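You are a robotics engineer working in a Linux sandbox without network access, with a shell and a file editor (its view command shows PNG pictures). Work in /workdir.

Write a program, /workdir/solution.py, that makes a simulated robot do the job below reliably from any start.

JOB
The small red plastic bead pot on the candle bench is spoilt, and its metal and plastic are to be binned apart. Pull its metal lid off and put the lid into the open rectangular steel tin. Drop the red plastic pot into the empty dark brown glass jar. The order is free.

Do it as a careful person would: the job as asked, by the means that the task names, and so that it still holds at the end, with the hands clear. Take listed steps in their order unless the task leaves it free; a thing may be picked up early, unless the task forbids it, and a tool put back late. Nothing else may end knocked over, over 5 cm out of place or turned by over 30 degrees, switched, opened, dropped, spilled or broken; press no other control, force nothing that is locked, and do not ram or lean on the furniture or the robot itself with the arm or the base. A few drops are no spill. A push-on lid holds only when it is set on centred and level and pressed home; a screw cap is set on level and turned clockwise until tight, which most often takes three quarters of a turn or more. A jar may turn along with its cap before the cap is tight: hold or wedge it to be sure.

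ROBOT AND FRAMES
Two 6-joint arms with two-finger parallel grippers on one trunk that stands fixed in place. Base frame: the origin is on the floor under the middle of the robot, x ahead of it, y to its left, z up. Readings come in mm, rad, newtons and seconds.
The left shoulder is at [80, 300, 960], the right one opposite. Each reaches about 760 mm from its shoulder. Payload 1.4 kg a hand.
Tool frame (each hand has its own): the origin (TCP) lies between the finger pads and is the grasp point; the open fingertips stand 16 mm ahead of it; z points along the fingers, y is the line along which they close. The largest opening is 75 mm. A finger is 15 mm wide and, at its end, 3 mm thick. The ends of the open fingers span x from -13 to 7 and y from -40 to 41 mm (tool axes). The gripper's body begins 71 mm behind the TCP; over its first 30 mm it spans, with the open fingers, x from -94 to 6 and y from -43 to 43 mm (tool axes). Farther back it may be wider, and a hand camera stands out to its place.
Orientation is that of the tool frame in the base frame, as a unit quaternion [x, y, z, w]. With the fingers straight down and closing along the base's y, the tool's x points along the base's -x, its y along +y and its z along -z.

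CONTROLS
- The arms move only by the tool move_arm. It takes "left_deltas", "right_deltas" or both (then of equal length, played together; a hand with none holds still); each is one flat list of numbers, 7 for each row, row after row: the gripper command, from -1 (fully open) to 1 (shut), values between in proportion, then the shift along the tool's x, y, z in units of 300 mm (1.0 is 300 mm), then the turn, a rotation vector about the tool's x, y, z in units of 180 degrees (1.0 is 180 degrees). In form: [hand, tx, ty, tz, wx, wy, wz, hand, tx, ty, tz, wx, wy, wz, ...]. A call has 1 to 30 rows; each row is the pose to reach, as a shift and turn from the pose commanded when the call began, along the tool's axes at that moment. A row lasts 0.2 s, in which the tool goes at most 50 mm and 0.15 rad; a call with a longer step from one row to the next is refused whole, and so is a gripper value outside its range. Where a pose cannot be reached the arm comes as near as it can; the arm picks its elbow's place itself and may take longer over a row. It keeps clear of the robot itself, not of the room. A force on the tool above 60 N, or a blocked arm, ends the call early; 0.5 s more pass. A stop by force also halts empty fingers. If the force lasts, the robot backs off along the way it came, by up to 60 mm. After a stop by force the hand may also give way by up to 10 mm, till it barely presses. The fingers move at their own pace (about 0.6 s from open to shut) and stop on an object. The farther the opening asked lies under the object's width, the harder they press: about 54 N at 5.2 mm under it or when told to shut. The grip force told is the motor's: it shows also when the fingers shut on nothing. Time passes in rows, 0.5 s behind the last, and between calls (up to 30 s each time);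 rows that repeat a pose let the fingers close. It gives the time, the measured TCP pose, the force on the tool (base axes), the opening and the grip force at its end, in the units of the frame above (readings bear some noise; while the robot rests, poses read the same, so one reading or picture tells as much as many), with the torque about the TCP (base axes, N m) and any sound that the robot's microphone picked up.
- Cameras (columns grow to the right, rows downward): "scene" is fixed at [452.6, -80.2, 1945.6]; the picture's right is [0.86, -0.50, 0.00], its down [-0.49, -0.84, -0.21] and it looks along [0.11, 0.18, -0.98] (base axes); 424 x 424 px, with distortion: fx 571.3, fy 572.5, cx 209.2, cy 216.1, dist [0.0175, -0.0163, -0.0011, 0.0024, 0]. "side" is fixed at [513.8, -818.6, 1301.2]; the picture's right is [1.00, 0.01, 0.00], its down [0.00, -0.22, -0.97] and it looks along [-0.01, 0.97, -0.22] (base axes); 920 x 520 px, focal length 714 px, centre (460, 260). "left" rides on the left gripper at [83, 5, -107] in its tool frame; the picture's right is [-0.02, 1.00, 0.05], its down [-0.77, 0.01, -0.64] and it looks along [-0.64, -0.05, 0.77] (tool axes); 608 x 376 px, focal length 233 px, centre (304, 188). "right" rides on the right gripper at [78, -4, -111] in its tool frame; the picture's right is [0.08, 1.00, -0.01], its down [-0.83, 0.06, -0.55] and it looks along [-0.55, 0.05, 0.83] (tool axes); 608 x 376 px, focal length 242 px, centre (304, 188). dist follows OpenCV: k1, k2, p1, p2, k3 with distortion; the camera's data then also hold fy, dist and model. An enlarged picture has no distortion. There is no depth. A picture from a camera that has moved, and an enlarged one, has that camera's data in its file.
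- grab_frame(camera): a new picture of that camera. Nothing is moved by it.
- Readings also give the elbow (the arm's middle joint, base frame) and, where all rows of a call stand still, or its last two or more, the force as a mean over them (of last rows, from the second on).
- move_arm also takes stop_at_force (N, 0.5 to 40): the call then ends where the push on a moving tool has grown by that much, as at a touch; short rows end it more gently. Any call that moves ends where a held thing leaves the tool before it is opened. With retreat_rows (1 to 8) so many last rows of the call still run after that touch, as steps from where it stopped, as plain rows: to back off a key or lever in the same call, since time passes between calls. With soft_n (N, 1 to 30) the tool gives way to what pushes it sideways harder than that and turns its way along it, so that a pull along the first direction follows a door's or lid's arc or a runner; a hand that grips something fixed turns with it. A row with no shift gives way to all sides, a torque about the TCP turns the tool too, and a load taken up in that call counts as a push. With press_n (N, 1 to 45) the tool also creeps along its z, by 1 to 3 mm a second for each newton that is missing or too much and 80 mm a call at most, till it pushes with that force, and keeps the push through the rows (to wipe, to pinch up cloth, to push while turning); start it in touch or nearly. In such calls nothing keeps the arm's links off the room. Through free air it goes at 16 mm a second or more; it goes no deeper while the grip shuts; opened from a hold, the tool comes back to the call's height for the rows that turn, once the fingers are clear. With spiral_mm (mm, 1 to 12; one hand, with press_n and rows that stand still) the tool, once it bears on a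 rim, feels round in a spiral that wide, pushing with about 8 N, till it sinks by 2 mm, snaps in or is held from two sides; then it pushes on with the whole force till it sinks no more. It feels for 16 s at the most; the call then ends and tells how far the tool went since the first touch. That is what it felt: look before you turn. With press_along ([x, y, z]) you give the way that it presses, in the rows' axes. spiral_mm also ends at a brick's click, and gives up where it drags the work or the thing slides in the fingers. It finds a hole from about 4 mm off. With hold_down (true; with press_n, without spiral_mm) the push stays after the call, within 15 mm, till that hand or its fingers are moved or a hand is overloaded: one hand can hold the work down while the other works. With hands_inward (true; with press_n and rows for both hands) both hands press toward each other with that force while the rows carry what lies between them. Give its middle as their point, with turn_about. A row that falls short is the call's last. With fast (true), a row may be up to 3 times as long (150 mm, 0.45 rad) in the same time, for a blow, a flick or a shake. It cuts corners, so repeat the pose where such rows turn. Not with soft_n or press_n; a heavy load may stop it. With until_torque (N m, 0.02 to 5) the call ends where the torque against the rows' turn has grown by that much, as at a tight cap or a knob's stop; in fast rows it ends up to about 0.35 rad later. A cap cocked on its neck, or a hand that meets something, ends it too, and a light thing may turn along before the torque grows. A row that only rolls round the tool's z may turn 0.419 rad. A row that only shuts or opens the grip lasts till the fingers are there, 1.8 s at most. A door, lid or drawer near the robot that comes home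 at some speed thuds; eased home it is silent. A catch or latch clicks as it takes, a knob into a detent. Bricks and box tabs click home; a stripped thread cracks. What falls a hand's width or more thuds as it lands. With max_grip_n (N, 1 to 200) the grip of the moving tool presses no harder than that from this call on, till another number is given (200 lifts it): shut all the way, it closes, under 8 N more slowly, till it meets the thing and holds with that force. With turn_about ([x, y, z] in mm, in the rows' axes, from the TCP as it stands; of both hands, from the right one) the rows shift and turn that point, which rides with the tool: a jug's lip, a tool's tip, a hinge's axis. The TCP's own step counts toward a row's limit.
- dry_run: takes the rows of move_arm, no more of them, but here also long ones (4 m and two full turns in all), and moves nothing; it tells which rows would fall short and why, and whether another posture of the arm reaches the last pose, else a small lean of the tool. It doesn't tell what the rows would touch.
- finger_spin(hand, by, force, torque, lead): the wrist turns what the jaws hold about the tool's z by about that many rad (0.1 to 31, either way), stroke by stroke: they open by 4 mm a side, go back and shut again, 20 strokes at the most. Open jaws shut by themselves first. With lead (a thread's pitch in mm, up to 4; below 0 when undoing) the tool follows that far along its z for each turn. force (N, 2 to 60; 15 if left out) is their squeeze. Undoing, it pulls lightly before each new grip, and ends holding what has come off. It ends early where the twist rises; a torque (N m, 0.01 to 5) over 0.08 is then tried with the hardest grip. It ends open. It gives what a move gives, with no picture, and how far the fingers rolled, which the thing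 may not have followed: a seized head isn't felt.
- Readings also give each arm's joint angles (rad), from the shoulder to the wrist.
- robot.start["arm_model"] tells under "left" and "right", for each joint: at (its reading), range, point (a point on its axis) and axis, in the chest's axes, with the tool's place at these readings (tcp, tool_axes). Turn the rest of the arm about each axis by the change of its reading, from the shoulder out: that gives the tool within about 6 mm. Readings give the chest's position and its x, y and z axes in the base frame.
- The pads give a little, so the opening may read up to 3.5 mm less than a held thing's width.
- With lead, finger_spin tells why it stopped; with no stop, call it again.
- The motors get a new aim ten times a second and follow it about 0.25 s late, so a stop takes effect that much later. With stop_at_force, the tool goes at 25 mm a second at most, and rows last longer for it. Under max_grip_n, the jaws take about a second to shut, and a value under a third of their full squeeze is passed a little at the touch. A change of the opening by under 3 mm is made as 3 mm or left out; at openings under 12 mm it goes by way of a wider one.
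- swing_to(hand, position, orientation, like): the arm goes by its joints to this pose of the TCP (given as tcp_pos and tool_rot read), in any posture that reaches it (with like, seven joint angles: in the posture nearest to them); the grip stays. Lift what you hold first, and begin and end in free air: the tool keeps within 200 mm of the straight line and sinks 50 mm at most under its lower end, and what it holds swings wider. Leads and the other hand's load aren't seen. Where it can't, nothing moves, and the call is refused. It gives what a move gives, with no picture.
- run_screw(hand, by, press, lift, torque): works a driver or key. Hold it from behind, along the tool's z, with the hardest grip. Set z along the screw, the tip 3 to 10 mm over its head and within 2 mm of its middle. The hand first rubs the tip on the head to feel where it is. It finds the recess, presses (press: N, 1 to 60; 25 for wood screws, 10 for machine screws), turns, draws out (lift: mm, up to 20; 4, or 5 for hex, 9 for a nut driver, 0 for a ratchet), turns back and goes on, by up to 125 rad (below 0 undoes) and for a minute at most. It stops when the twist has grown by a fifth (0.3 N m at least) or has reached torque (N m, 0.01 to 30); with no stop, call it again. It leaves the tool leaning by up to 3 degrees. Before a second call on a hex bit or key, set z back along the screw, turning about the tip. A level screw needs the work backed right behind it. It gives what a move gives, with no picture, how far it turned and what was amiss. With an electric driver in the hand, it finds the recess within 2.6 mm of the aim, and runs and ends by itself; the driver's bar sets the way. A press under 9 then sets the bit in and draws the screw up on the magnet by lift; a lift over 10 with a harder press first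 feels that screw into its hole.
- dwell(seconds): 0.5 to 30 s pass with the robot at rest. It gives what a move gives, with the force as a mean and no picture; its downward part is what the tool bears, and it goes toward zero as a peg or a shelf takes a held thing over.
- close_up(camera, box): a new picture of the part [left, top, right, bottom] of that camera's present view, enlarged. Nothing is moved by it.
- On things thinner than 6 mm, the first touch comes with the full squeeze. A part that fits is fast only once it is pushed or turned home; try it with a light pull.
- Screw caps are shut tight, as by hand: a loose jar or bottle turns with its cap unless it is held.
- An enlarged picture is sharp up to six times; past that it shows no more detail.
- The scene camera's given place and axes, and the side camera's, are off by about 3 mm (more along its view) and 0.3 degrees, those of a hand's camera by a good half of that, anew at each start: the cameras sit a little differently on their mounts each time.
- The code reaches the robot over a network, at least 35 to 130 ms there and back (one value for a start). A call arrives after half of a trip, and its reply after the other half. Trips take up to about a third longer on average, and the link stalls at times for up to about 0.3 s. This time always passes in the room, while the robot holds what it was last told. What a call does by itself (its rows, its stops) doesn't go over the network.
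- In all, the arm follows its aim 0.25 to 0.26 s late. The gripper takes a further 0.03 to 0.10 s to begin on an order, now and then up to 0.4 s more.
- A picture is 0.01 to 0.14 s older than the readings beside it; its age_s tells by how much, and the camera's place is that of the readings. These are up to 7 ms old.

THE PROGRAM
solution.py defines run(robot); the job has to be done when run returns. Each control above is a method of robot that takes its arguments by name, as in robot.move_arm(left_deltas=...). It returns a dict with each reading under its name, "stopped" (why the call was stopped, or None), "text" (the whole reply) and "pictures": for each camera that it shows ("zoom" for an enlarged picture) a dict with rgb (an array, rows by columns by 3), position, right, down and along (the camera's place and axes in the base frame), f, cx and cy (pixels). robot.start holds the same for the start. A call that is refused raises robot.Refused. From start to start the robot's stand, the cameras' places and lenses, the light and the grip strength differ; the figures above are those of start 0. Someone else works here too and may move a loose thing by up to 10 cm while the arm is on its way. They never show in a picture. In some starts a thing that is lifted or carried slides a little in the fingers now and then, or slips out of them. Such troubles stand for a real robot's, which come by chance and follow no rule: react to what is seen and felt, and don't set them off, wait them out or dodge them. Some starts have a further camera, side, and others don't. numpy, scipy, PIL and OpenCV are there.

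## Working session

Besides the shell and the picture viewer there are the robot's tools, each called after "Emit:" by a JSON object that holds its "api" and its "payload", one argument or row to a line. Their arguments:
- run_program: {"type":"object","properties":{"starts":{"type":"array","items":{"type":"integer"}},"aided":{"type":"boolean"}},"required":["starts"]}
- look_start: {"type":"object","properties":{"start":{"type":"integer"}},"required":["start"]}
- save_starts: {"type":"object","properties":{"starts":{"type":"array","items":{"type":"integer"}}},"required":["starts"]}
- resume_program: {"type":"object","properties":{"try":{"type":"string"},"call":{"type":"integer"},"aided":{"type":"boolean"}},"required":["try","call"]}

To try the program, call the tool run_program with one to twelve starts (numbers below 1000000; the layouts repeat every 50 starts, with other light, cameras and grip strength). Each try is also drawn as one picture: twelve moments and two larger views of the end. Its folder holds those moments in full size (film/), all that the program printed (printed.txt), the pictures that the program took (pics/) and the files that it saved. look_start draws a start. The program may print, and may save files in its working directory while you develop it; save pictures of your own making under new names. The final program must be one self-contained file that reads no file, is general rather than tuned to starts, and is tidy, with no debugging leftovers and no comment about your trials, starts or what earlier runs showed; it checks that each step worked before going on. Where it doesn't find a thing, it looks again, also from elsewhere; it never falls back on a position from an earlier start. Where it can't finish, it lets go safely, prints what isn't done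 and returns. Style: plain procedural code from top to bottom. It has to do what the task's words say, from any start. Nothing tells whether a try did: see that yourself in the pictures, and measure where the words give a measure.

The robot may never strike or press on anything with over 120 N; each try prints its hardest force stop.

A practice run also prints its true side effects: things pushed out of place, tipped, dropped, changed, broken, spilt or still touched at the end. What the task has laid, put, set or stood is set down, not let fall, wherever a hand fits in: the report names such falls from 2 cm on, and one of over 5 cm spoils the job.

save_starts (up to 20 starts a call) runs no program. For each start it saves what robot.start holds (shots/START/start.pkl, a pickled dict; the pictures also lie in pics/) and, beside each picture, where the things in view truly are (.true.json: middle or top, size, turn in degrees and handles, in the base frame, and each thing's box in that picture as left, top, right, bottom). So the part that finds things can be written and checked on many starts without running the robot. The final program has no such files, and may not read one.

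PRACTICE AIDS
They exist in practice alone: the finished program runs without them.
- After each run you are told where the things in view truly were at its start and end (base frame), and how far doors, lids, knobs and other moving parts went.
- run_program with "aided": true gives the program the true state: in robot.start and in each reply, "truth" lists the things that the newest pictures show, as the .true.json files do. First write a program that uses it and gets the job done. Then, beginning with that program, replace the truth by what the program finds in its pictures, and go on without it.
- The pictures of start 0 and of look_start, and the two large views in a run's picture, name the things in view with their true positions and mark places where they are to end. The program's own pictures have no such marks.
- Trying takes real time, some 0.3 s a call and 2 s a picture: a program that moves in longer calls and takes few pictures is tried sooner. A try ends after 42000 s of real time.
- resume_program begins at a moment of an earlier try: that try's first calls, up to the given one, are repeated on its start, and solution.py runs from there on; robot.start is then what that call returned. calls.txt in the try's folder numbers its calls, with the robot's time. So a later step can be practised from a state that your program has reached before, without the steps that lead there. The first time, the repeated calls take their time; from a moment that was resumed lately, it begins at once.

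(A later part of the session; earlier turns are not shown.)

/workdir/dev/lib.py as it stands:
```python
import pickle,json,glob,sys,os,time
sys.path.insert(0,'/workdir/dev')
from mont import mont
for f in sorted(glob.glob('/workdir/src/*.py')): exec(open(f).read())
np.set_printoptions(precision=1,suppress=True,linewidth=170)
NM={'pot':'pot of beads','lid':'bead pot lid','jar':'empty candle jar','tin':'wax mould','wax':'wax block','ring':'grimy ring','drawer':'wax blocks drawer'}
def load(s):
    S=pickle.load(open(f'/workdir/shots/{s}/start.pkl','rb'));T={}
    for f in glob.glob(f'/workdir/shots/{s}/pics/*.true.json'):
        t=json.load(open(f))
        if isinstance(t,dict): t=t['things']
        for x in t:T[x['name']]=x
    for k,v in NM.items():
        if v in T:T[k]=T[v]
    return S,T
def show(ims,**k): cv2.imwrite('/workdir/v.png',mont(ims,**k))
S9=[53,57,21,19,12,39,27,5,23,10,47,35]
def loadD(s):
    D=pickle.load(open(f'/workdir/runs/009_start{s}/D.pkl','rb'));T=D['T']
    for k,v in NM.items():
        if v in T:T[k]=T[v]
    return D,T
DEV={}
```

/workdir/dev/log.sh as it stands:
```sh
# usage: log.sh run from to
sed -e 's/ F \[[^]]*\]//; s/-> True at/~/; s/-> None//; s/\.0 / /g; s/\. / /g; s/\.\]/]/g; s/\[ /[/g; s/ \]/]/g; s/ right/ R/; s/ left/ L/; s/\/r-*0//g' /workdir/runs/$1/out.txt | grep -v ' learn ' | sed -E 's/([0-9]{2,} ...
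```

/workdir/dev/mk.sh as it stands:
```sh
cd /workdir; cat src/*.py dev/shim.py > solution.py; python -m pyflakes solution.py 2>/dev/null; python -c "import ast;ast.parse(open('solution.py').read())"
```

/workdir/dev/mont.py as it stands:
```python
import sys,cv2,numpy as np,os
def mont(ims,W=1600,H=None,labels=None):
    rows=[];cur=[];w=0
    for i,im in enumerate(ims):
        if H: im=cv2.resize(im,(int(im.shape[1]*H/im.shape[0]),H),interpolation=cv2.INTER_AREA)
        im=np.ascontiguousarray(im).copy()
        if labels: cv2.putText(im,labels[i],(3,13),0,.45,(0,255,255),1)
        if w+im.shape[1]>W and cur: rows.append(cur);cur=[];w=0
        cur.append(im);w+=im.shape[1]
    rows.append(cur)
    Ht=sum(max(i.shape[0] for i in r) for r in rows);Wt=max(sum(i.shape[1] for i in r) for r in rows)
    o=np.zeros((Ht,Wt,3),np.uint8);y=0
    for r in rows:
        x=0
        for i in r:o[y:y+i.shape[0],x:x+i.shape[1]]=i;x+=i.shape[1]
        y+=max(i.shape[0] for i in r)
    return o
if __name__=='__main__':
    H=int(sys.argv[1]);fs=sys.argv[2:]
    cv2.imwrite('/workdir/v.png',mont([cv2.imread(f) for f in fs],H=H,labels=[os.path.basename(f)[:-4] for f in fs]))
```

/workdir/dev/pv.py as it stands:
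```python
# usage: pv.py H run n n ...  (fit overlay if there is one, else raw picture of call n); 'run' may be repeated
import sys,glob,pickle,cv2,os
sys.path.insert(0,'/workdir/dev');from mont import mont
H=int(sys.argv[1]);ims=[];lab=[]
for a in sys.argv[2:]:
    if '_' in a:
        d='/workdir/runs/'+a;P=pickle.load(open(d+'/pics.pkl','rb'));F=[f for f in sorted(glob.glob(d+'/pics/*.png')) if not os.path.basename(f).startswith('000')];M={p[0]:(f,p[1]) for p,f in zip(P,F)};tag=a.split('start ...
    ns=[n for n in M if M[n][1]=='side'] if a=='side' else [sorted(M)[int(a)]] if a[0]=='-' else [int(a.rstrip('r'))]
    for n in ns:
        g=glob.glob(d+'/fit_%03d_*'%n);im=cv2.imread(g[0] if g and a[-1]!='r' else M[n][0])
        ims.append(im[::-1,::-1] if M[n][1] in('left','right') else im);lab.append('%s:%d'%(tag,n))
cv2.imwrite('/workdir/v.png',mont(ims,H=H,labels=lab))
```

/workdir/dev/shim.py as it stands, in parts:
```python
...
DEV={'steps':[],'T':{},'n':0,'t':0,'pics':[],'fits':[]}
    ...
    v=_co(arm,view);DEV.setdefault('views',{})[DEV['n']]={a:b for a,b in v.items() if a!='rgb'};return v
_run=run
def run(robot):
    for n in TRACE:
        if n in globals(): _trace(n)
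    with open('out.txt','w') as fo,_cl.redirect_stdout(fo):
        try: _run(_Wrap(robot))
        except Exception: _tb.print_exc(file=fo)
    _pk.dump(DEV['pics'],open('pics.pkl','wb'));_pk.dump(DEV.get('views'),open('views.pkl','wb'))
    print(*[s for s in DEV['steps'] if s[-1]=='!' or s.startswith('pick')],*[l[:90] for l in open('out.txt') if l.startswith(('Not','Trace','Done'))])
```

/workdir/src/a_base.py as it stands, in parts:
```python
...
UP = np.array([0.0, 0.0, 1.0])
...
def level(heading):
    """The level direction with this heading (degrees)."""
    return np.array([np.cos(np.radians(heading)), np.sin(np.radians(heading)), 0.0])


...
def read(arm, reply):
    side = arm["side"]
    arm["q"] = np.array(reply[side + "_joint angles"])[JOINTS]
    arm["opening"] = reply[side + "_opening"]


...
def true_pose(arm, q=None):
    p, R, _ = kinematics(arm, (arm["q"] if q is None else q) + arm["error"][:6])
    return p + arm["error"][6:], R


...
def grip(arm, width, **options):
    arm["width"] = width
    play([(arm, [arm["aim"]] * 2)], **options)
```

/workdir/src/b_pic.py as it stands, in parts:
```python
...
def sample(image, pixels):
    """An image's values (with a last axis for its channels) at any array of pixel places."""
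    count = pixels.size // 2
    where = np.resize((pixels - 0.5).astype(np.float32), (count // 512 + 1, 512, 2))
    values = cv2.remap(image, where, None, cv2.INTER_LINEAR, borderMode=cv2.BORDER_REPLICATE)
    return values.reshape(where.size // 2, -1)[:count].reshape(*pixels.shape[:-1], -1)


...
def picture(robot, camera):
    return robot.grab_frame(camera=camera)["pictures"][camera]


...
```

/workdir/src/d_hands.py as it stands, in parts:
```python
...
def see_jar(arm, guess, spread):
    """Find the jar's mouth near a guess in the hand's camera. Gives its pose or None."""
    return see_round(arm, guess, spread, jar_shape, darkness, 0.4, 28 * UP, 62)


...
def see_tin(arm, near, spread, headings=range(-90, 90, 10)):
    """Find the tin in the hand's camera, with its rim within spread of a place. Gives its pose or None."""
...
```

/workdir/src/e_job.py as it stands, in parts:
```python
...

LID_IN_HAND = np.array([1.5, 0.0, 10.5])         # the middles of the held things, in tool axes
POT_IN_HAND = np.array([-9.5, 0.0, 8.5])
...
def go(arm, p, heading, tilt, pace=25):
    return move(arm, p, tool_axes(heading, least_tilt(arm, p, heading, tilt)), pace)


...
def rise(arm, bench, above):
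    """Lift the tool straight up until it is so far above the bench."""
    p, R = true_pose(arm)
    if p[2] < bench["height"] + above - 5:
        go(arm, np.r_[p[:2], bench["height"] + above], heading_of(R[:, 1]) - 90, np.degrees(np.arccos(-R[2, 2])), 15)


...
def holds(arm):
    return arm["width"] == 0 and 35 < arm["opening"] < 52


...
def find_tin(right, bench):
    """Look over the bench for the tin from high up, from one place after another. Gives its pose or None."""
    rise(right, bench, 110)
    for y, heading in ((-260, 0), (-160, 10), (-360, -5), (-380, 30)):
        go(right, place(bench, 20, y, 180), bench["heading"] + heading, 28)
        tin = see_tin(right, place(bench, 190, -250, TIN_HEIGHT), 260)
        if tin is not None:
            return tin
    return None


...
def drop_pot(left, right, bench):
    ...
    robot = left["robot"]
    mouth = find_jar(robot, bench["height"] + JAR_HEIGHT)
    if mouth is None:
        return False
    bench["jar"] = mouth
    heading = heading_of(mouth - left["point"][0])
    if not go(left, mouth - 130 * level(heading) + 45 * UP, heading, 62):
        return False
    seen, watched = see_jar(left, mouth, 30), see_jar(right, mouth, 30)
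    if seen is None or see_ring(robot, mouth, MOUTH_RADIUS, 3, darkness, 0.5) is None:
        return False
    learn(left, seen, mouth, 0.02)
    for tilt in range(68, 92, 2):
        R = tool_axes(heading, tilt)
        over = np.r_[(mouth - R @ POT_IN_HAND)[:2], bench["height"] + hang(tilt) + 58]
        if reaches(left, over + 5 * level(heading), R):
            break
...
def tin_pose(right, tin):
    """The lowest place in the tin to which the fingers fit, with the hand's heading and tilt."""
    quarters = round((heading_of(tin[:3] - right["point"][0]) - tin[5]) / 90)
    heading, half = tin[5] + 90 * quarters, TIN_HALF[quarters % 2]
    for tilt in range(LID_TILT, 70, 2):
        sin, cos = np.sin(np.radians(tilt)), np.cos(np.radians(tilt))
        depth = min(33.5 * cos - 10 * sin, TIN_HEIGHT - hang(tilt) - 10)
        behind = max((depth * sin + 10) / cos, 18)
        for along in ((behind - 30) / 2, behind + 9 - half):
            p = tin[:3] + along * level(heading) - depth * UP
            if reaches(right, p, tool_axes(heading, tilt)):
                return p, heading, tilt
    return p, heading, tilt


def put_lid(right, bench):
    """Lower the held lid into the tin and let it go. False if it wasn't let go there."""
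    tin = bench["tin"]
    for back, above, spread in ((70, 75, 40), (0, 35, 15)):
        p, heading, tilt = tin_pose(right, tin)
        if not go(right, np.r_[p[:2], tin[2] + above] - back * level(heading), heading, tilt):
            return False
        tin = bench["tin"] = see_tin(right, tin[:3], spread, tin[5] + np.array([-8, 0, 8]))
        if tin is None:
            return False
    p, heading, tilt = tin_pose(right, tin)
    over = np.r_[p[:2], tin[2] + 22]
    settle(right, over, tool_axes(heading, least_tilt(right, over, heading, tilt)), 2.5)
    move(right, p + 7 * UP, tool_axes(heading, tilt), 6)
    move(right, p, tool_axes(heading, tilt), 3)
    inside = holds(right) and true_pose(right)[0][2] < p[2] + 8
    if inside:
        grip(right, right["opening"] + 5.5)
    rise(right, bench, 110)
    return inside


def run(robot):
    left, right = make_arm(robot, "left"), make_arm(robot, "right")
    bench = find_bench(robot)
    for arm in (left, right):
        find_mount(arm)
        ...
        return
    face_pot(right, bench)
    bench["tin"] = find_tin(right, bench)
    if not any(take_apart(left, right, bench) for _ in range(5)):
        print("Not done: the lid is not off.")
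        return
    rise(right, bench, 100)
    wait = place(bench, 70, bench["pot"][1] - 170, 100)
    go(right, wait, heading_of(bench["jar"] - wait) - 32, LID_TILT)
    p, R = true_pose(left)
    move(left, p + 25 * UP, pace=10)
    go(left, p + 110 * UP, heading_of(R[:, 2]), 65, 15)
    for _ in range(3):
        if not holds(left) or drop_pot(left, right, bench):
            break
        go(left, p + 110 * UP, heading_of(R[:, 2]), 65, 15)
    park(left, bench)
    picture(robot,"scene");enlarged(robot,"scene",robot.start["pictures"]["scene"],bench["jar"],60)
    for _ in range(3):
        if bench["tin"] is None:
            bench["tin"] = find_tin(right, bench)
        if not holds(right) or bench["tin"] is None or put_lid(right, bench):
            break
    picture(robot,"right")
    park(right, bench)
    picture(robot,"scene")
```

```bash
cd /workdir && for s in 12 39 53; do echo == $s; sh dev/log.sh 013_start$s | awk '/drop_pot/{f=1} f' | cut -c1-150; done; ls runs/013_start*/pics | grep -c side; ls runs/013_start*/pics/000_side.png
```

```text
== 12
83 t67 drop_pot L R {} -> True 
84 t71 move L [447 331 1021] h-0/t35 25 ~ [4 -0.3 10] h-0/t37 open 61.5
86 t71 tin_pose R [646 -329 945 -2.4 0.7 -23] -> ([645 -329 923], -23.18, 35) 
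87 t74 move R [581 -301 1020] h-23/t35 25 ~ [1.1 -2 0.7] h-23/t35 open 44.5
89 t74 see_tin R [646 -329 945] 40 [-31 -23 -15] -> [644 -326 945 -0.3 2.9 -23] (0.71, 0.00, 0.70, 0.76)
89 t74 tin_pose R [644 -326 945 -0.3 2.9 -23] -> ([642 -326 924], -23.21, 35) 
90 t76 move R [642 -326 980] h-23/t39 25 ~ [1.4 -0.7 5.4] h-23/t40 open 44.5
92 t76 see_tin R [644 -326 945] 15 [-31 -23 -15] -> [640 -326 947 0.5 2.7 -23] (0.64, 0.00, 0.62, 0.70)
92 t76 tin_pose R [640 -326 947 0.5 2.7 -23] -> ([639 -326 925], -23.34, 35) 
93 t78 move R [639 -326 969] h-23/t37 12 ~ [-4 0.8 -12] h-23/t35/r-1 open 44.5
95 t80 settle R [639 -326 969] h-23/t37 2.50 ~ [-0.2 1 -1.6] h-23/t37 open 44.5
96 t82 move R [639 -326 932] h-23/t35 6 ~ [2.4 0.2 4.4] h-23/t36 open 44.5
97 t83 move R [639 -326 925] h-23/t35 3 ~ [2.6 -0.3 3.6] h-23/t36 open 44.5
   pot-jar [-13 -10 -13] lid-tin [11 -3 -7]
100 t89 grip R 50.00  at [639 -326 929] h-23/t35 open 44 pot [53 265 -33] lid [-0.6 2 11]
101 t91 move R [639 -326 1011] h-23/t41 15 ~ [-1.6 1 0.4] h-23/t40 open 44.9
101 t91 put_lid R {} -> True 
103 t94 move R [384 -322 1021] h-0/t35 25 ~ [-2.3 0.8 -5.4] h-0/t35 open 44.9
== 39
86 t72 drop_pot L R {} -> True 
87 t76 move L [504 330 1008] h-0/t35 25 ~ [7 1.4 2.1] h-0/t36 open 61.8
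89 t76 tin_pose R [681 -336 936 -0.7 1.3 -7.3] -> ([668 -335 915], -7.30, 37) 
90 t78 move R [598 -326 1011] h-7/t37 25 ~ [0.2 1.5 -0.4] h-7/t37 open 44.9
92 t78 see_tin R [681 -336 936] 40 [-15 -7.3 0.7] -> [678 -343 936 -1.2 1.1 -6.3] (0.79, 0.00, 0.69, 0.79)
92 t78 tin_pose R [678 -343 936 -1.2 1.1 -6.3] -> ([665 -342 915], -6.26, 37) 
93 t80 move R [665 -342 971] h-6/t43 25 ~ [0.4 0.8 -0.1] h-6/t43 open 44.9
95 t80 see_tin R [678 -343 936] 15 [-14 -6.3 1.7] -> [673 -346 939 2.2 0.8 -6.2] (0.76, 0.03, 0.64, 0.71)
95 t80 tin_pose R [673 -346 939 2.2 0.8 -6.2] -> ([659 -345 917], -6.17, 35) 
96 t82 move R [659 -345 961] h-6/t39 12 ~ [1.2 1 1.2] h-6/t39 open 44.9
96 t82 settle R [659 -345 961] h-6/t39 2.50 ~ [1.2 1 1.2] h-6/t39 open 44.9
97 t84 move R [659 -345 924] h-6/t35 6 ~ [-3.2 -1.8 -3.9] h-6/t35 open 44.9
98 t85 move R [659 -345 917] h-6/t35 3 ~ [-1 1.3 2.7] h-6/t35 open 44.9
   pot-jar [-8  15 -12] lid-tin [-12   2   0]
99 t91 grip R 50.40  at [660 -344 921] h-6/t36 open 45 pot [-20 297 22] lid [-0.5 6 9.4]
100 t93 move R [660 -344 998] h-6/t44 15 ~ [-3.3 -0.6 -4.5] h-6/t42 open 45.0
100 t93 put_lid R {} -> True 
102 t96 move R [424 -319 1008] h-0/t35 25 ~ [0.3 -0.6 -0.7] h0/t35 open 45.1
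== 53
71 t60 drop_pot L R {} -> True 
72 t63 move L [415 329 1008] h-0/t35 25 ~ [2.2 0 3.4] h-0/t36 open 61.9
74 t63 tin_pose R [714 -280 931 -0.1 0.6 0.6] -> ([705 -280 917], 0.59, 49) 
75 t66 move R [635 -281 1006] h1/t49 25 ~ [1 -1.1 2.6] h1/t49 open 44.5
77 t66 see_tin R [714 -280 931] 40 [-7.4 0.6 8.6] -> [707 -282 933 -0.1 1.9 -0.7] (0.89, 0.03, 0.81, 0.82)
77 t66 tin_pose R [707 -282 933 -0.1 1.9 -0.7] -> ([697 -281 917], -0.72, 47) 
78 t68 move R [697 -281 968] h-1/t51 25 ~ [-0.6 1 8.2] h-1/t51 open 44.5
80 t68 see_tin R [707 -282 933] 15 [-8.7 -0.7 7.3] -> [704 -280 936 0.2 2.6 -0.8] (0.66, 0.02, 0.65, 0.78)
80 t68 tin_pose R [704 -280 936 0.2 2.6 -0.8] -> ([694 -280 921], -0.80, 47) 
81 t69 move R [694 -280 958] h-1/t49 12 ~ [-4.2 0.5 -15] h-1/t48 open 44.5
86 t74 settle R [694 -280 958] h-1/t49 2.50 ~ [-0.1 0.5 -1.6] h-1/t49 open 44.5
87 t76 move R [694 -280 928] h-1/t47 6 ~ [0.3 1.4 -0.5] h-0/t47 open 44.5
88 t77 move R [694 -280 921] h-1/t47 3 ~ [1.1 1.6 1.6] h-1/t47 open 44.5
   pot-jar [ 1   9 -10] lid-tin [1 1 3]
89 t84 grip R 50.00  at [695 -279 921] h-1/t47 open 45 pot [-2.6 297 9.3] lid [0.3 -0.3 7.6]
90 t86 move R [695 -279 998] h-1/t53 15 ~ [0 0.9 5.5] h-1/t54/r1 open 49.6
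90 t86 put_lid R {} -> True 
92 t89 move R [427 -330 1008] h-0/t35 25 ~ [4.3 1.8 1.8] h0/t36 open 49.6
12
runs/013_start0/pics/000_side.png
runs/013_start12/pics/000_side.png
runs/013_start23/pics/000_side.png
runs/013_start39/pics/000_side.png
runs/013_start5/pics/000_side.png
runs/013_start53/pics/000_side.png
```

```bash
cd /workdir && python dev/pv.py 376 013_start12 -2r -3r 013_start39 -2r 94 && python - <<'E'
exec(open('dev/lib.py').read())
for s in (0,5,12,23,39,53,50,55):
    S,T=load(s);print(s,[T[k]['size'] for k in('tin','lid','pot','jar')])
E
sed -n 1,40p dev/geo.py
```

```text
exec(open('dev/lib0.py').read())
from scipy.spatial import cKDTree
def hand_pts(op,st=2.):
    P=[]
    for z in np.arange(16,-65.1,-st):
        xa=np.interp(-z,[-16,25,45,53,65],[-6,-37,-60,-86,-86]);xb=np.interp(-z,[-16,65],[7,12]);t=np.interp(-z,[-16,15,35,60],[2.5,5.5,12,23])
        for x in np.linspace(xa,xb,int((xb-xa)/st)+2):
            for y in np.linspace(0,t,int(t/st)+2): P+=[(x,op/2+y,z),(x,-op/2-y,z)]
    def box(a,b,s=4):
        g=np.meshgrid(*[np.linspace(u,v,int((v-u)/s)+2) for u,v in zip(a,b)]);return np.c_[[k.ravel() for k in g]].T
    cyl=box((-73,-29,-200),(-15,29,-85));cyl=cyl[np.hypot(cyl[:,0]+44,cyl[:,1])<30]
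    return np.vstack([P,box((-94,-43,-85),(6,43,-65)),cyl,box((-15,-10,-128),(80,10,-116)),box((72,-20,-138),(110,20,-100))])
if __name__=='__main__':
  for first in('B','A'):
    print('holds first',first)
    A=hand_pts(62 if first=='B' else 42);B=hand_pts(44 if first=='B' else 60)
    for tA in(85,):
        RA=ori(0,tA);pa=np.array([-8,0,14.]);tree=cKDTree(pa+A@RA.T)
        for tB in(0,15,25,35,45,55):
            o=[]
            for psi in(30,45,60,75,90,105,120,135):
                RB=ori(psi,tB);pb=np.array([0,0,45.])-RB@[1,0,12]
                o.append(tree.query(pb+B@RB.T,distance_upper_bound=30)[0].min())
            print(tA,tB,np.array(o))Traceback (most recent call last):
  File "/workdir/dev/pv.py", line 8, in <module>
    ns=[n for n in M if M[n][1]=='side'] if a=='side' else [sorted(M)[int(a)]] if a[0]=='-' else [int(a.rstrip('r'))]
                                                                      ~~~^^^
ValueError: invalid literal for int() with base 10: '-2r'
```

View /workdir/v.png

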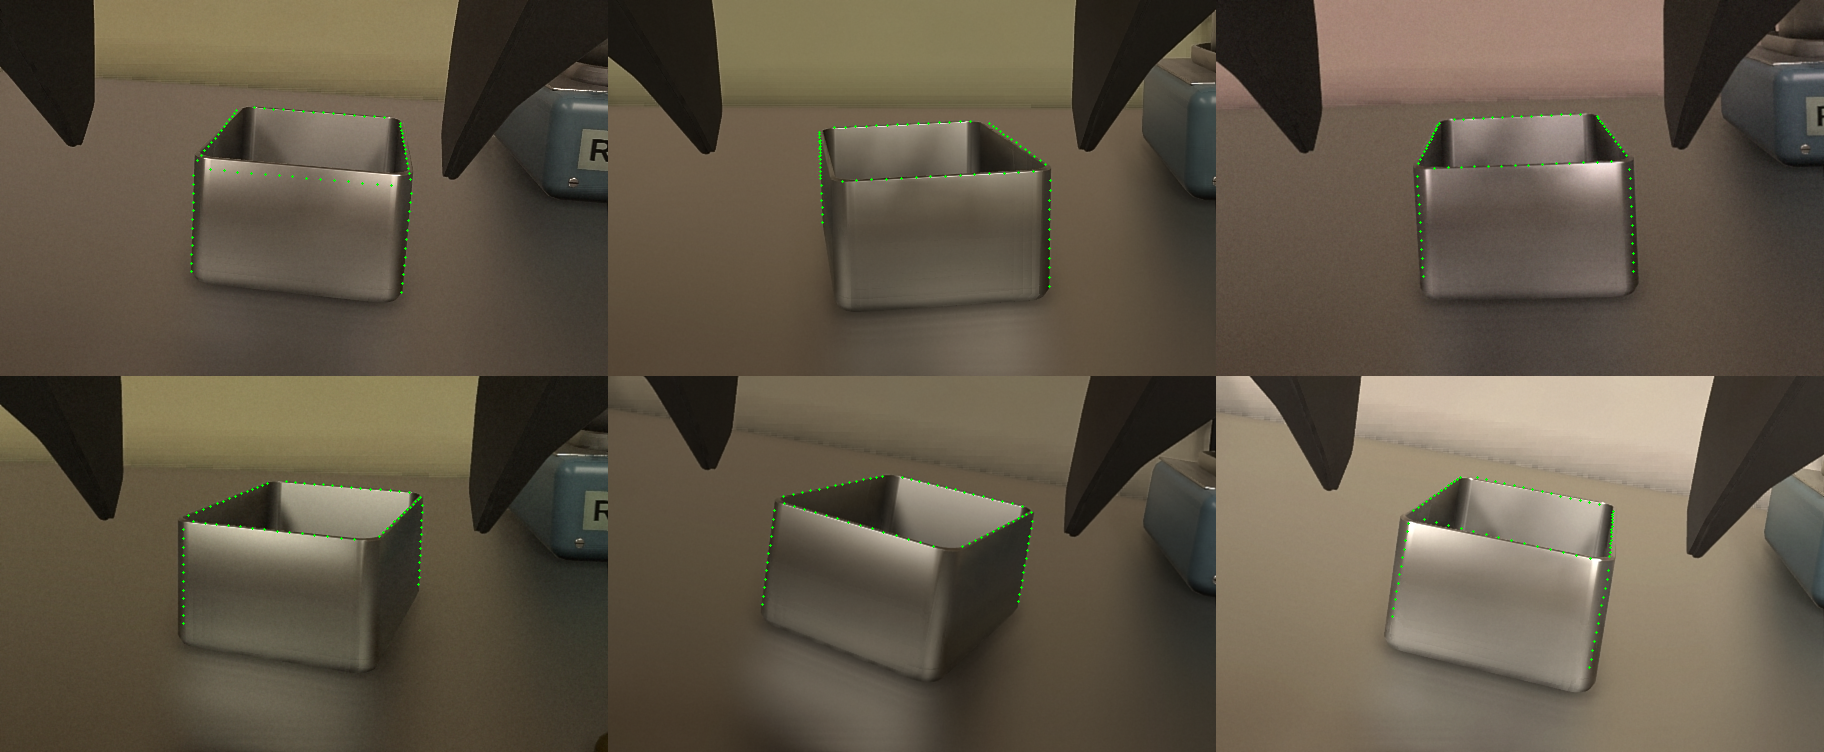

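```bash
cd /workdir && python dev/pv.py 376 013_start12 -2 -3 013_start39 -2 95 && python - <<'E'
exec(open('dev/lib.py').read())
for s in (0,5,12,23,39,53,50,55):
    S,T=load(s);print(s,[T[k]['size'] for k in('tin','lid','pot','jar')])
E
```

```text
0 [[100.0, 80.0, 50.0], [46.0, 46.0, 10.0], [44.0, 44.0, 40.0], [88.0, 88.0, 77.0]]
5 [[100.0, 80.0, 50.0], [46.0, 46.0, 10.0], [44.0, 44.0, 40.0], [88.0, 88.0, 77.0]]
12 [[100.0, 80.0, 50.0], [46.0, 46.0, 10.0], [44.0, 44.0, 40.0], [88.0, 88.0, 77.0]]
23 [[100.0, 80.0, 50.0], [46.0, 46.0, 10.0], [44.0, 44.0, 40.0], [88.0, 88.0, 77.0]]
39 [[100.0, 80.0, 50.0], [46.0, 46.0, 10.0], [44.0, 44.0, 40.0], [88.0, 88.0, 77.0]]
53 [[100.0, 80.0, 50.0], [46.0, 46.0, 10.0], [44.0, 44.0, 40.0], [88.0, 88.0, 77.0]]
50 [[100.0, 80.0, 50.0], [46.0, 46.0, 10.0], [44.0, 44.0, 40.0], [88.0, 88.0, 77.0]]
55 [[100.0, 80.0, 50.0], [46.0, 46.0, 10.0], [44.0, 44.0, 40.0], [88.0, 88.0, 77.0]]
```

View /workdir/v.png

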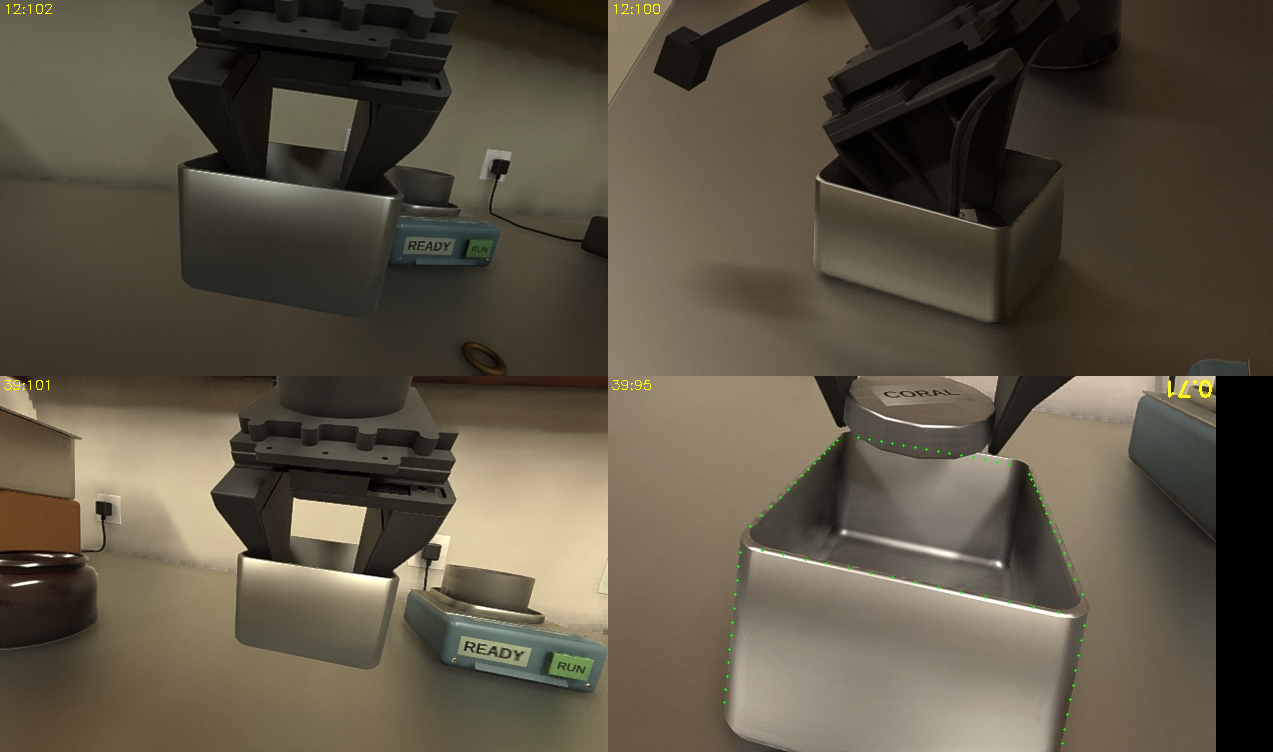

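```bash
cd /workdir && for s in 5 12 23 0 39 53; do echo == $s; grep -o "off \[.*" runs/013_start$s/out.txt; sh dev/log.sh 013_start$s | awk '/ grip [LR] 0/{print} /pull/{f=1} f&&/miss|21.00|see_jar|pull/{print} /drop_pot/{exit}' | cut -c1-150 | sed 's/np.float32//'; done
```

```text
== 5
off [-3.3 -3.4 -5.2]
44 t34 grip R 0  at [551 -176 962] h57/t35 open 44 pot [19 -2.4 34] lid [4.2 -2.5 13]
55 t48 grip L 0  at [546 -170 913] h-29/t87 open 42 pot [-10 2 9.6] lid [-35 2 8.4]
60 t54 pull L R -> True 
69 t64 see_jar L [741 -3.5 980] 30 -> [739 1.2 977 0.9 -0.9] (1.00, 0.92)
71 t64 see_jar R [741 -3.5 980] 30 -> [752 23 952 3.2 4.6] (0.72, 0.61)
80 t73 see_ring  [743 -4.6 1088] 21.00 18  0.40 -> [742 -2.9 1088] ((0.56), (0.49))
   miss [-0.3  1.3  0] [ 1   1 125]
82 t73 see_jar R [752 23 952] 12 -> [753 23 953 6.8 7.8] (0.76, 0.64)
== 12
off [ 1.7 -4.4 -11.4]
48 t30 grip R 0  at [498 -228 957] h52/t34 open 44 pot [13 2.1 33] lid [-1.1 2.1 12]
59 t44 grip L 0  at [493 -220 912] h-33/t87 open 42 pot [-9.9 6.7 6] lid [-34 5.9 5.3]
64 t50 pull L R -> True 
73 t60 see_jar L [699 -51 978] 30 -> [700 -55 976 1.8 -0.2] (1.00, 0.89)
75 t60 see_jar R [699 -51 978] 30  (0.45, 0.53)
79 t63 see_ring  [701 -51 1076] 21.00 18  0.40 -> [703 -49 1076] ((0.52), (0.51))
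   miss [0.8 3.7 0] [ 2   3 117]
== 23
off [-8.9 -2.3 6.5]
78 t54 grip R 0  at [579 -77 955] h60/t45 open 44 pot [19 1 27] lid [1.5 1 10]
89 t68 grip L 0  at [575 -66 910] h-25/t87/r1 open 42 pot [-12 -2.1 9.1] lid [-37 -1.6 7.7]
93 t72 pull L R -> True 
102 t81 see_jar L [741 104 979] 30 -> [737 111 979 0.8 -0.1] (1.00, 0.95)
104 t81 see_jar R [741 104 979] 30 -> [727 133 976 -1 6.8] (0.92, 0.75)
107 t84 see_ring  [746 102 1050] 21.00 18  0.40 -> [744 100 1050] ((0.44), (0.47))
   miss [-3.2 -1.9  0] [0 -3 90]
109 t84 see_jar R [727 133 976] 12 -> [728 134 975 1.4 6.2] (0.91, 0.73)
== 0
off [-4.2 -4.9 3.4]
39 t27 grip R 0  at [569 -39 951] h64/t44 open 44 pot [21 0.1 28] lid [4.3 0.2 9.9]
50 t41 grip L 0  at [565 -29 905] h-21/t87 open 42 pot [-11 -4.6 8.2] lid [-36 -4.6 6.8]
53 t44 pull L R -> True 
62 t54 see_jar L [735 166 973] 30 -> [730 178 973 1.5 0.3] (1.00, 0.97)
64 t54 see_jar R [735 166 973] 30  (0.49, 0.53)
68 t58 see_ring  [743 164 1043] 21.00 18  0.40 -> [740 162 1043] ((0.41), (0.51))
   miss [-0.9 -2.4  0] [3 -3 88]
== 39
off [-2.6 2.8 6.2]
47 t32 grip R 0  at [536 -218 941] h51/t35 open 44 pot [12 0.2 31] lid [-1.8 0.2 10]
58 t46 grip L 0  at [534 -209 902] h-34/t87 open 42 pot [-7 0.6 7] lid [-32 0.7 5.8]
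63 t51 pull L R -> True 
72 t61 see_jar L [729 -67 965] 30 -> [731 -66 966 2.3 -0.5] (1.00, 0.97)
74 t61 see_jar R [729 -67 965] 30  (0.44, 0.48)
79 t66 see_ring  [728 -67 1088] 21.00 18  0.40 -> [729 -70 1088] ((0.6), (0.56))
   miss [1.2 -4   0] [ 1  -4 137]
82 t68 see_ring  [727 -64 1087] 21.00 18  0.40 -> [728 -67 1087] ((0.65), (0.62))
   miss [-0.6 -0.4  0] [ 0   0 135]
== 53
off [3. 0.1 9.7]
37 t25 grip R 0  at [533 -162 940] h59/t35 open 44 pot [15 -0.8 28] lid [1.2 -0.7 8.1]
48 t39 grip L 0  at [529 -157 900] h-26/t87 open 43 pot [-7.7 2 6.4] lid [-32 1.9 5.2]
52 t43 pull L R -> True 
61 t53 see_jar L [713 8.2 965] 30 -> [715 7.6 962 2 -0.9] (1.00, 0.94)
63 t53 see_jar R [713 8.2 965] 30  (0.30, 0.52)
67 t57 see_ring  [719 4.2 1039] 21.00 18  0.40 -> [718 6.4 1039] ((0.47), (0.64))
   miss [0.4 0.5 0] [0  1 92]
```

```bash
cd /workdir && python dev/pv.py 250 013_start12 74 79 85 013_start39 73 82 88 013_start53 62 67 73 013_start0 63 68 74 013_start5 81 80 88 013_start23 108 107 115
```

```text
(no output)
```

View /workdir/v.png

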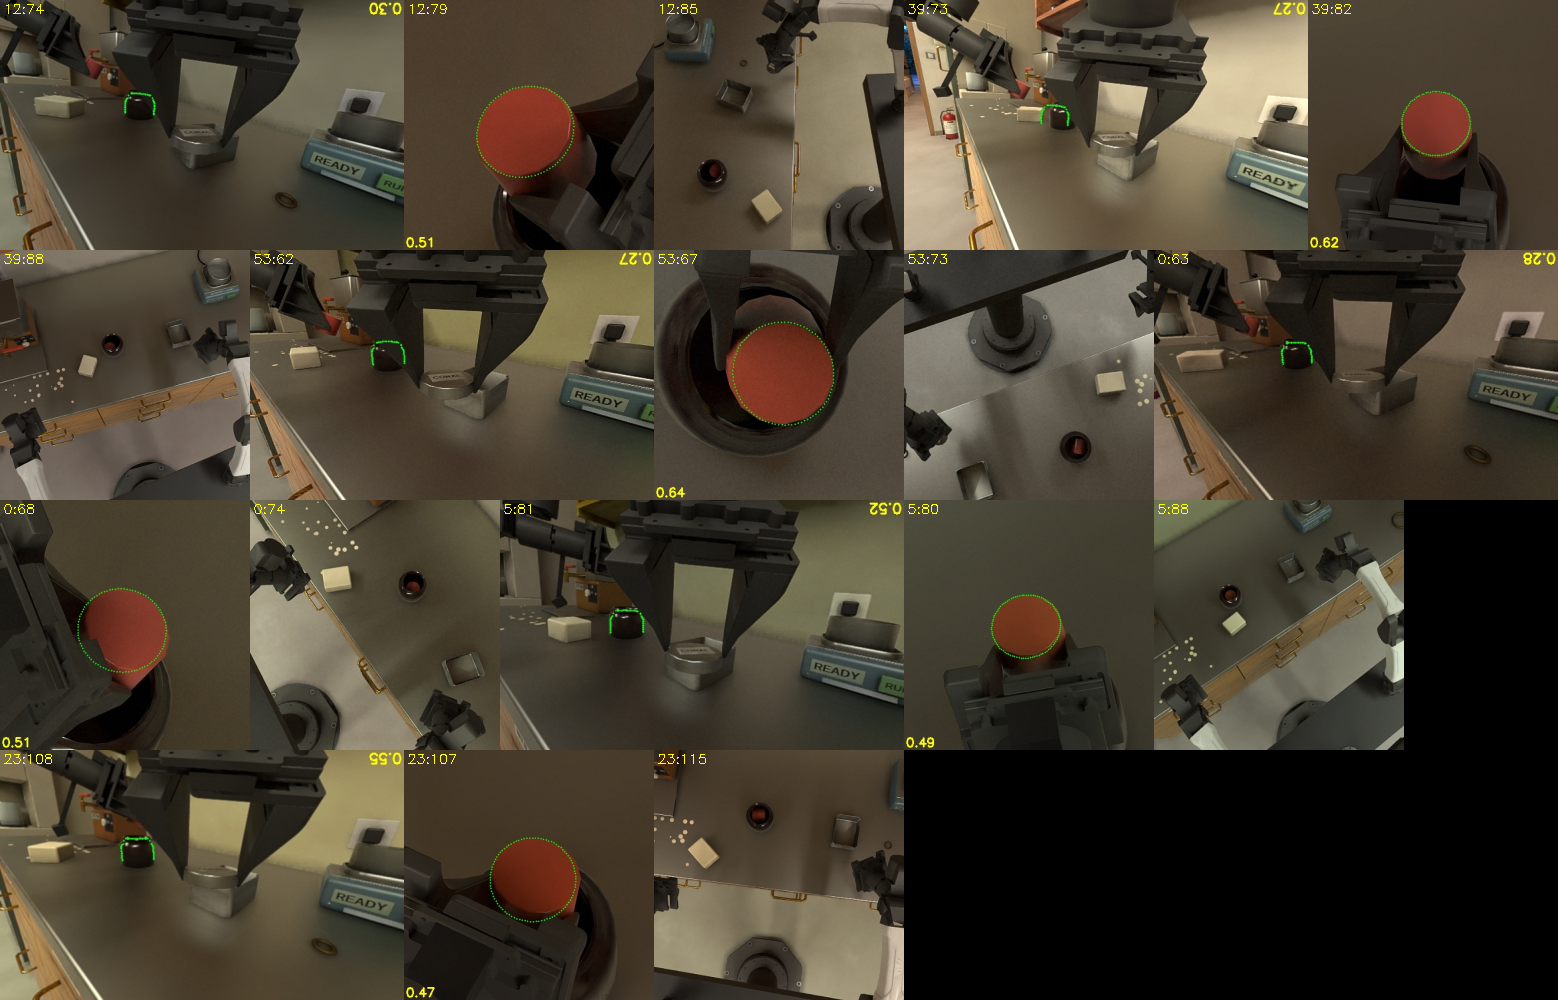

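```bash
cd /workdir && python - <<'E'
s=open('src/e_job.py').read()
s=s.replace("LID_IN_HAND = np.array([1.5, 0.0, 10.5])","LID_IN_HAND = np.array([1.5, 0.0, 11.0])")
s=s.replace("see_jar(right, mouth, 30)","see_jar(right, mouth, 54)").replace("- wait) - 32","- wait) - 38")
s=s.replace("depth = min(33.5 * cos - 10 * sin,","depth = min(21 * cos - 9.6 * sin,")
a=s.index('def put_lid');b=s.index('def run(')
s=s[:a]+'''def put_lid(right, bench):
    """Lower the held lid into the tin and let it go. False if it wasn't let go there."""
    tin = bench["tin"]
    for back, above, spread in ((70, 75, 40), (0, 40, 15)):
        p, heading, tilt = tin_pose(right, tin)
        if not go(right, np.r_[p[:2], tin[2] + above] - back * level(heading), heading, tilt):
            return False
        tin = bench["tin"] = see_tin(right, tin[:3], spread, tin[5] + np.array([-8, 0, 8]))
        if tin is None:
            return False
    p, heading, tilt = tin_pose(right, tin)
    for above in (30, 16, 7, 0):
        if true_pose(right)[0][2] > p[2] + above + 2:
            go(right, p + above * UP, heading, tilt, 5)
    if not holds(right) or np.linalg.norm(true_pose(right)[0] - p) > 12:
        return False
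    for above in (4, 8, 12):
        grip(right, 51)
        grip(right, 25)
        if right["opening"] < 35:
            return True
        go(right, p + above * UP, heading, tilt, 5)
    return False


'''+s[b:]
s=s.replace('''    picture(robot,"right")
''','''    rise(right, bench, 110)
    picture(robot,"right")
''')
open('src/e_job.py','w').write(s)
s=open('dev/shim.py').read()
s=s.replace("_run=run\n","""_fo=follow
def follow(arm,path):
    d=dict(side=arm['side'],q0=arm['q'],aim0=arm['aim'],path=np.array(path),drag=arm['drag'],n0=DEV['n'])
    r=_fo(arm,path);d.update(q=arm['q'],aim=arm['aim'],n=DEV['n'],by=_sys._getframe(1).f_code.co_name);DEV.setdefault('log',[]).append(d);return r
_run=run
""").replace("_pk.dump(DEV.get('views'),","_pk.dump(DEV.get('log'),open('log.pkl','wb'));_pk.dump(DEV.get('views'),")
open('dev/shim.py','w').write(s)
E
sh dev/mk.sh; sh dev/log.sh 013_start23 26 60 | cut -c1-140
```

```text
26 t19 move R [467 -152 1002] h35/t40 25 ~ [-0.5 0 0.1] h35/t40 open 75.1
27 t19 see_ring  [582 -72 952] 22.20 4  0.55 -> [582 -71 952] (np.float32(0.96), (0.96))
29 t19 see_pot R [582 -72 922] 55 -> [580 -70 924 -1.5 -1.5] (0.83, 0.92)
29 t19 face_pot R {} -> [582 -72 922] 
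30 t22 move R [567 -98 1001] h60/t41 25 ~ [-0 -1.5 0.5] h60/t41 open 75.1
30 t22 settle R [567 -98 1001] h60/t41 5 25 ~ [-0 -1.5 0.5] h60/t41 open 75.1
32 t22 see_pot R [582 -72 922] 14 -> [592 -78 922 1.2 -0.2] (0.76, 0.92)
33 t24 move R [579 -77 978] h60/t41 15 ~ [-0.9 3.1 -1.3] h61/t41 open 75.1
34 t25 settle R [579 -77 978] h60/t41 3 15 ~ [0.6 0.7 -2.2] h60/t40 open 75.1
36 t25 see_pot R [582 -72 922] 14 -> [576 -66 924 1.3 0.9] (0.75, 0.89)
37 t26 move R [579 -77 956] h60/t41 10 ~ [2 -2.4 -2.9] h60/t41 open 75.1
39 t28 settle R [579 -77 956] h60/t41 2 10 ~ [0.4 -0.1 -0.7] h60/t41 open 75.1
41 t28 see_pot R [582 -72 922] 14 -> [588 -73 919 1.8 2] (0.75, 0.96)
42 t29 move R [579 -77 956] h60/t41 12 ~ [-0.6 2 1.8] h61/t41 open 75.1
48 t35 settle R [579 -77 956] h60/t41 1.50 -> False at [0.1 1.5 5.8] h61/t41 open 75.1
48 t35 grip_lid R [582 -72 922] 60.50 -> False 
   pot-jar [-157 -175  -19] lid-tin [-154  109   20]
51 t36 grip R 75.00  at [579 -75 962] h61/t41 open 75 pot [22 -0 33] lid [6.2 -0.2 14]
52 t38 move R [579 -75 1002] h61/t45 15 ~ [0.5 1.3 -3.2] h60/t44 open 75.1
54 t38 see_ring  [684 -189 952] 22.20 20  0.65 0.01  (np.float32(0.53), (0.43))
55 t38 see_ring  [681 -159 952] 22.20 20  0.65 0.01  (np.float32(0.48), (0.54))
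56 t38 see_ring  [564 -117 952] 22.20 20  0.65 0.01  (np.float32(0.53), (0.38))
57 t38 see_ring  [546 -87 952] 22.20 20  0.65 0.01  (np.float32(0.65), (0.48))
58 t38 see_ring  [759 -168 952] 22.20 20  0.65 0.01  (np.float32(0.5), (0.59))
59 t38 see_ring  [846 -336 952] 22.20 20  0.65 0.01  (np.float32(0.49), (0.35))
60 t39 move R [580 -74 1012] h60/t46 15 ~ [-0.8 -1.4 -1.7] h60/t46 open 75.1
```

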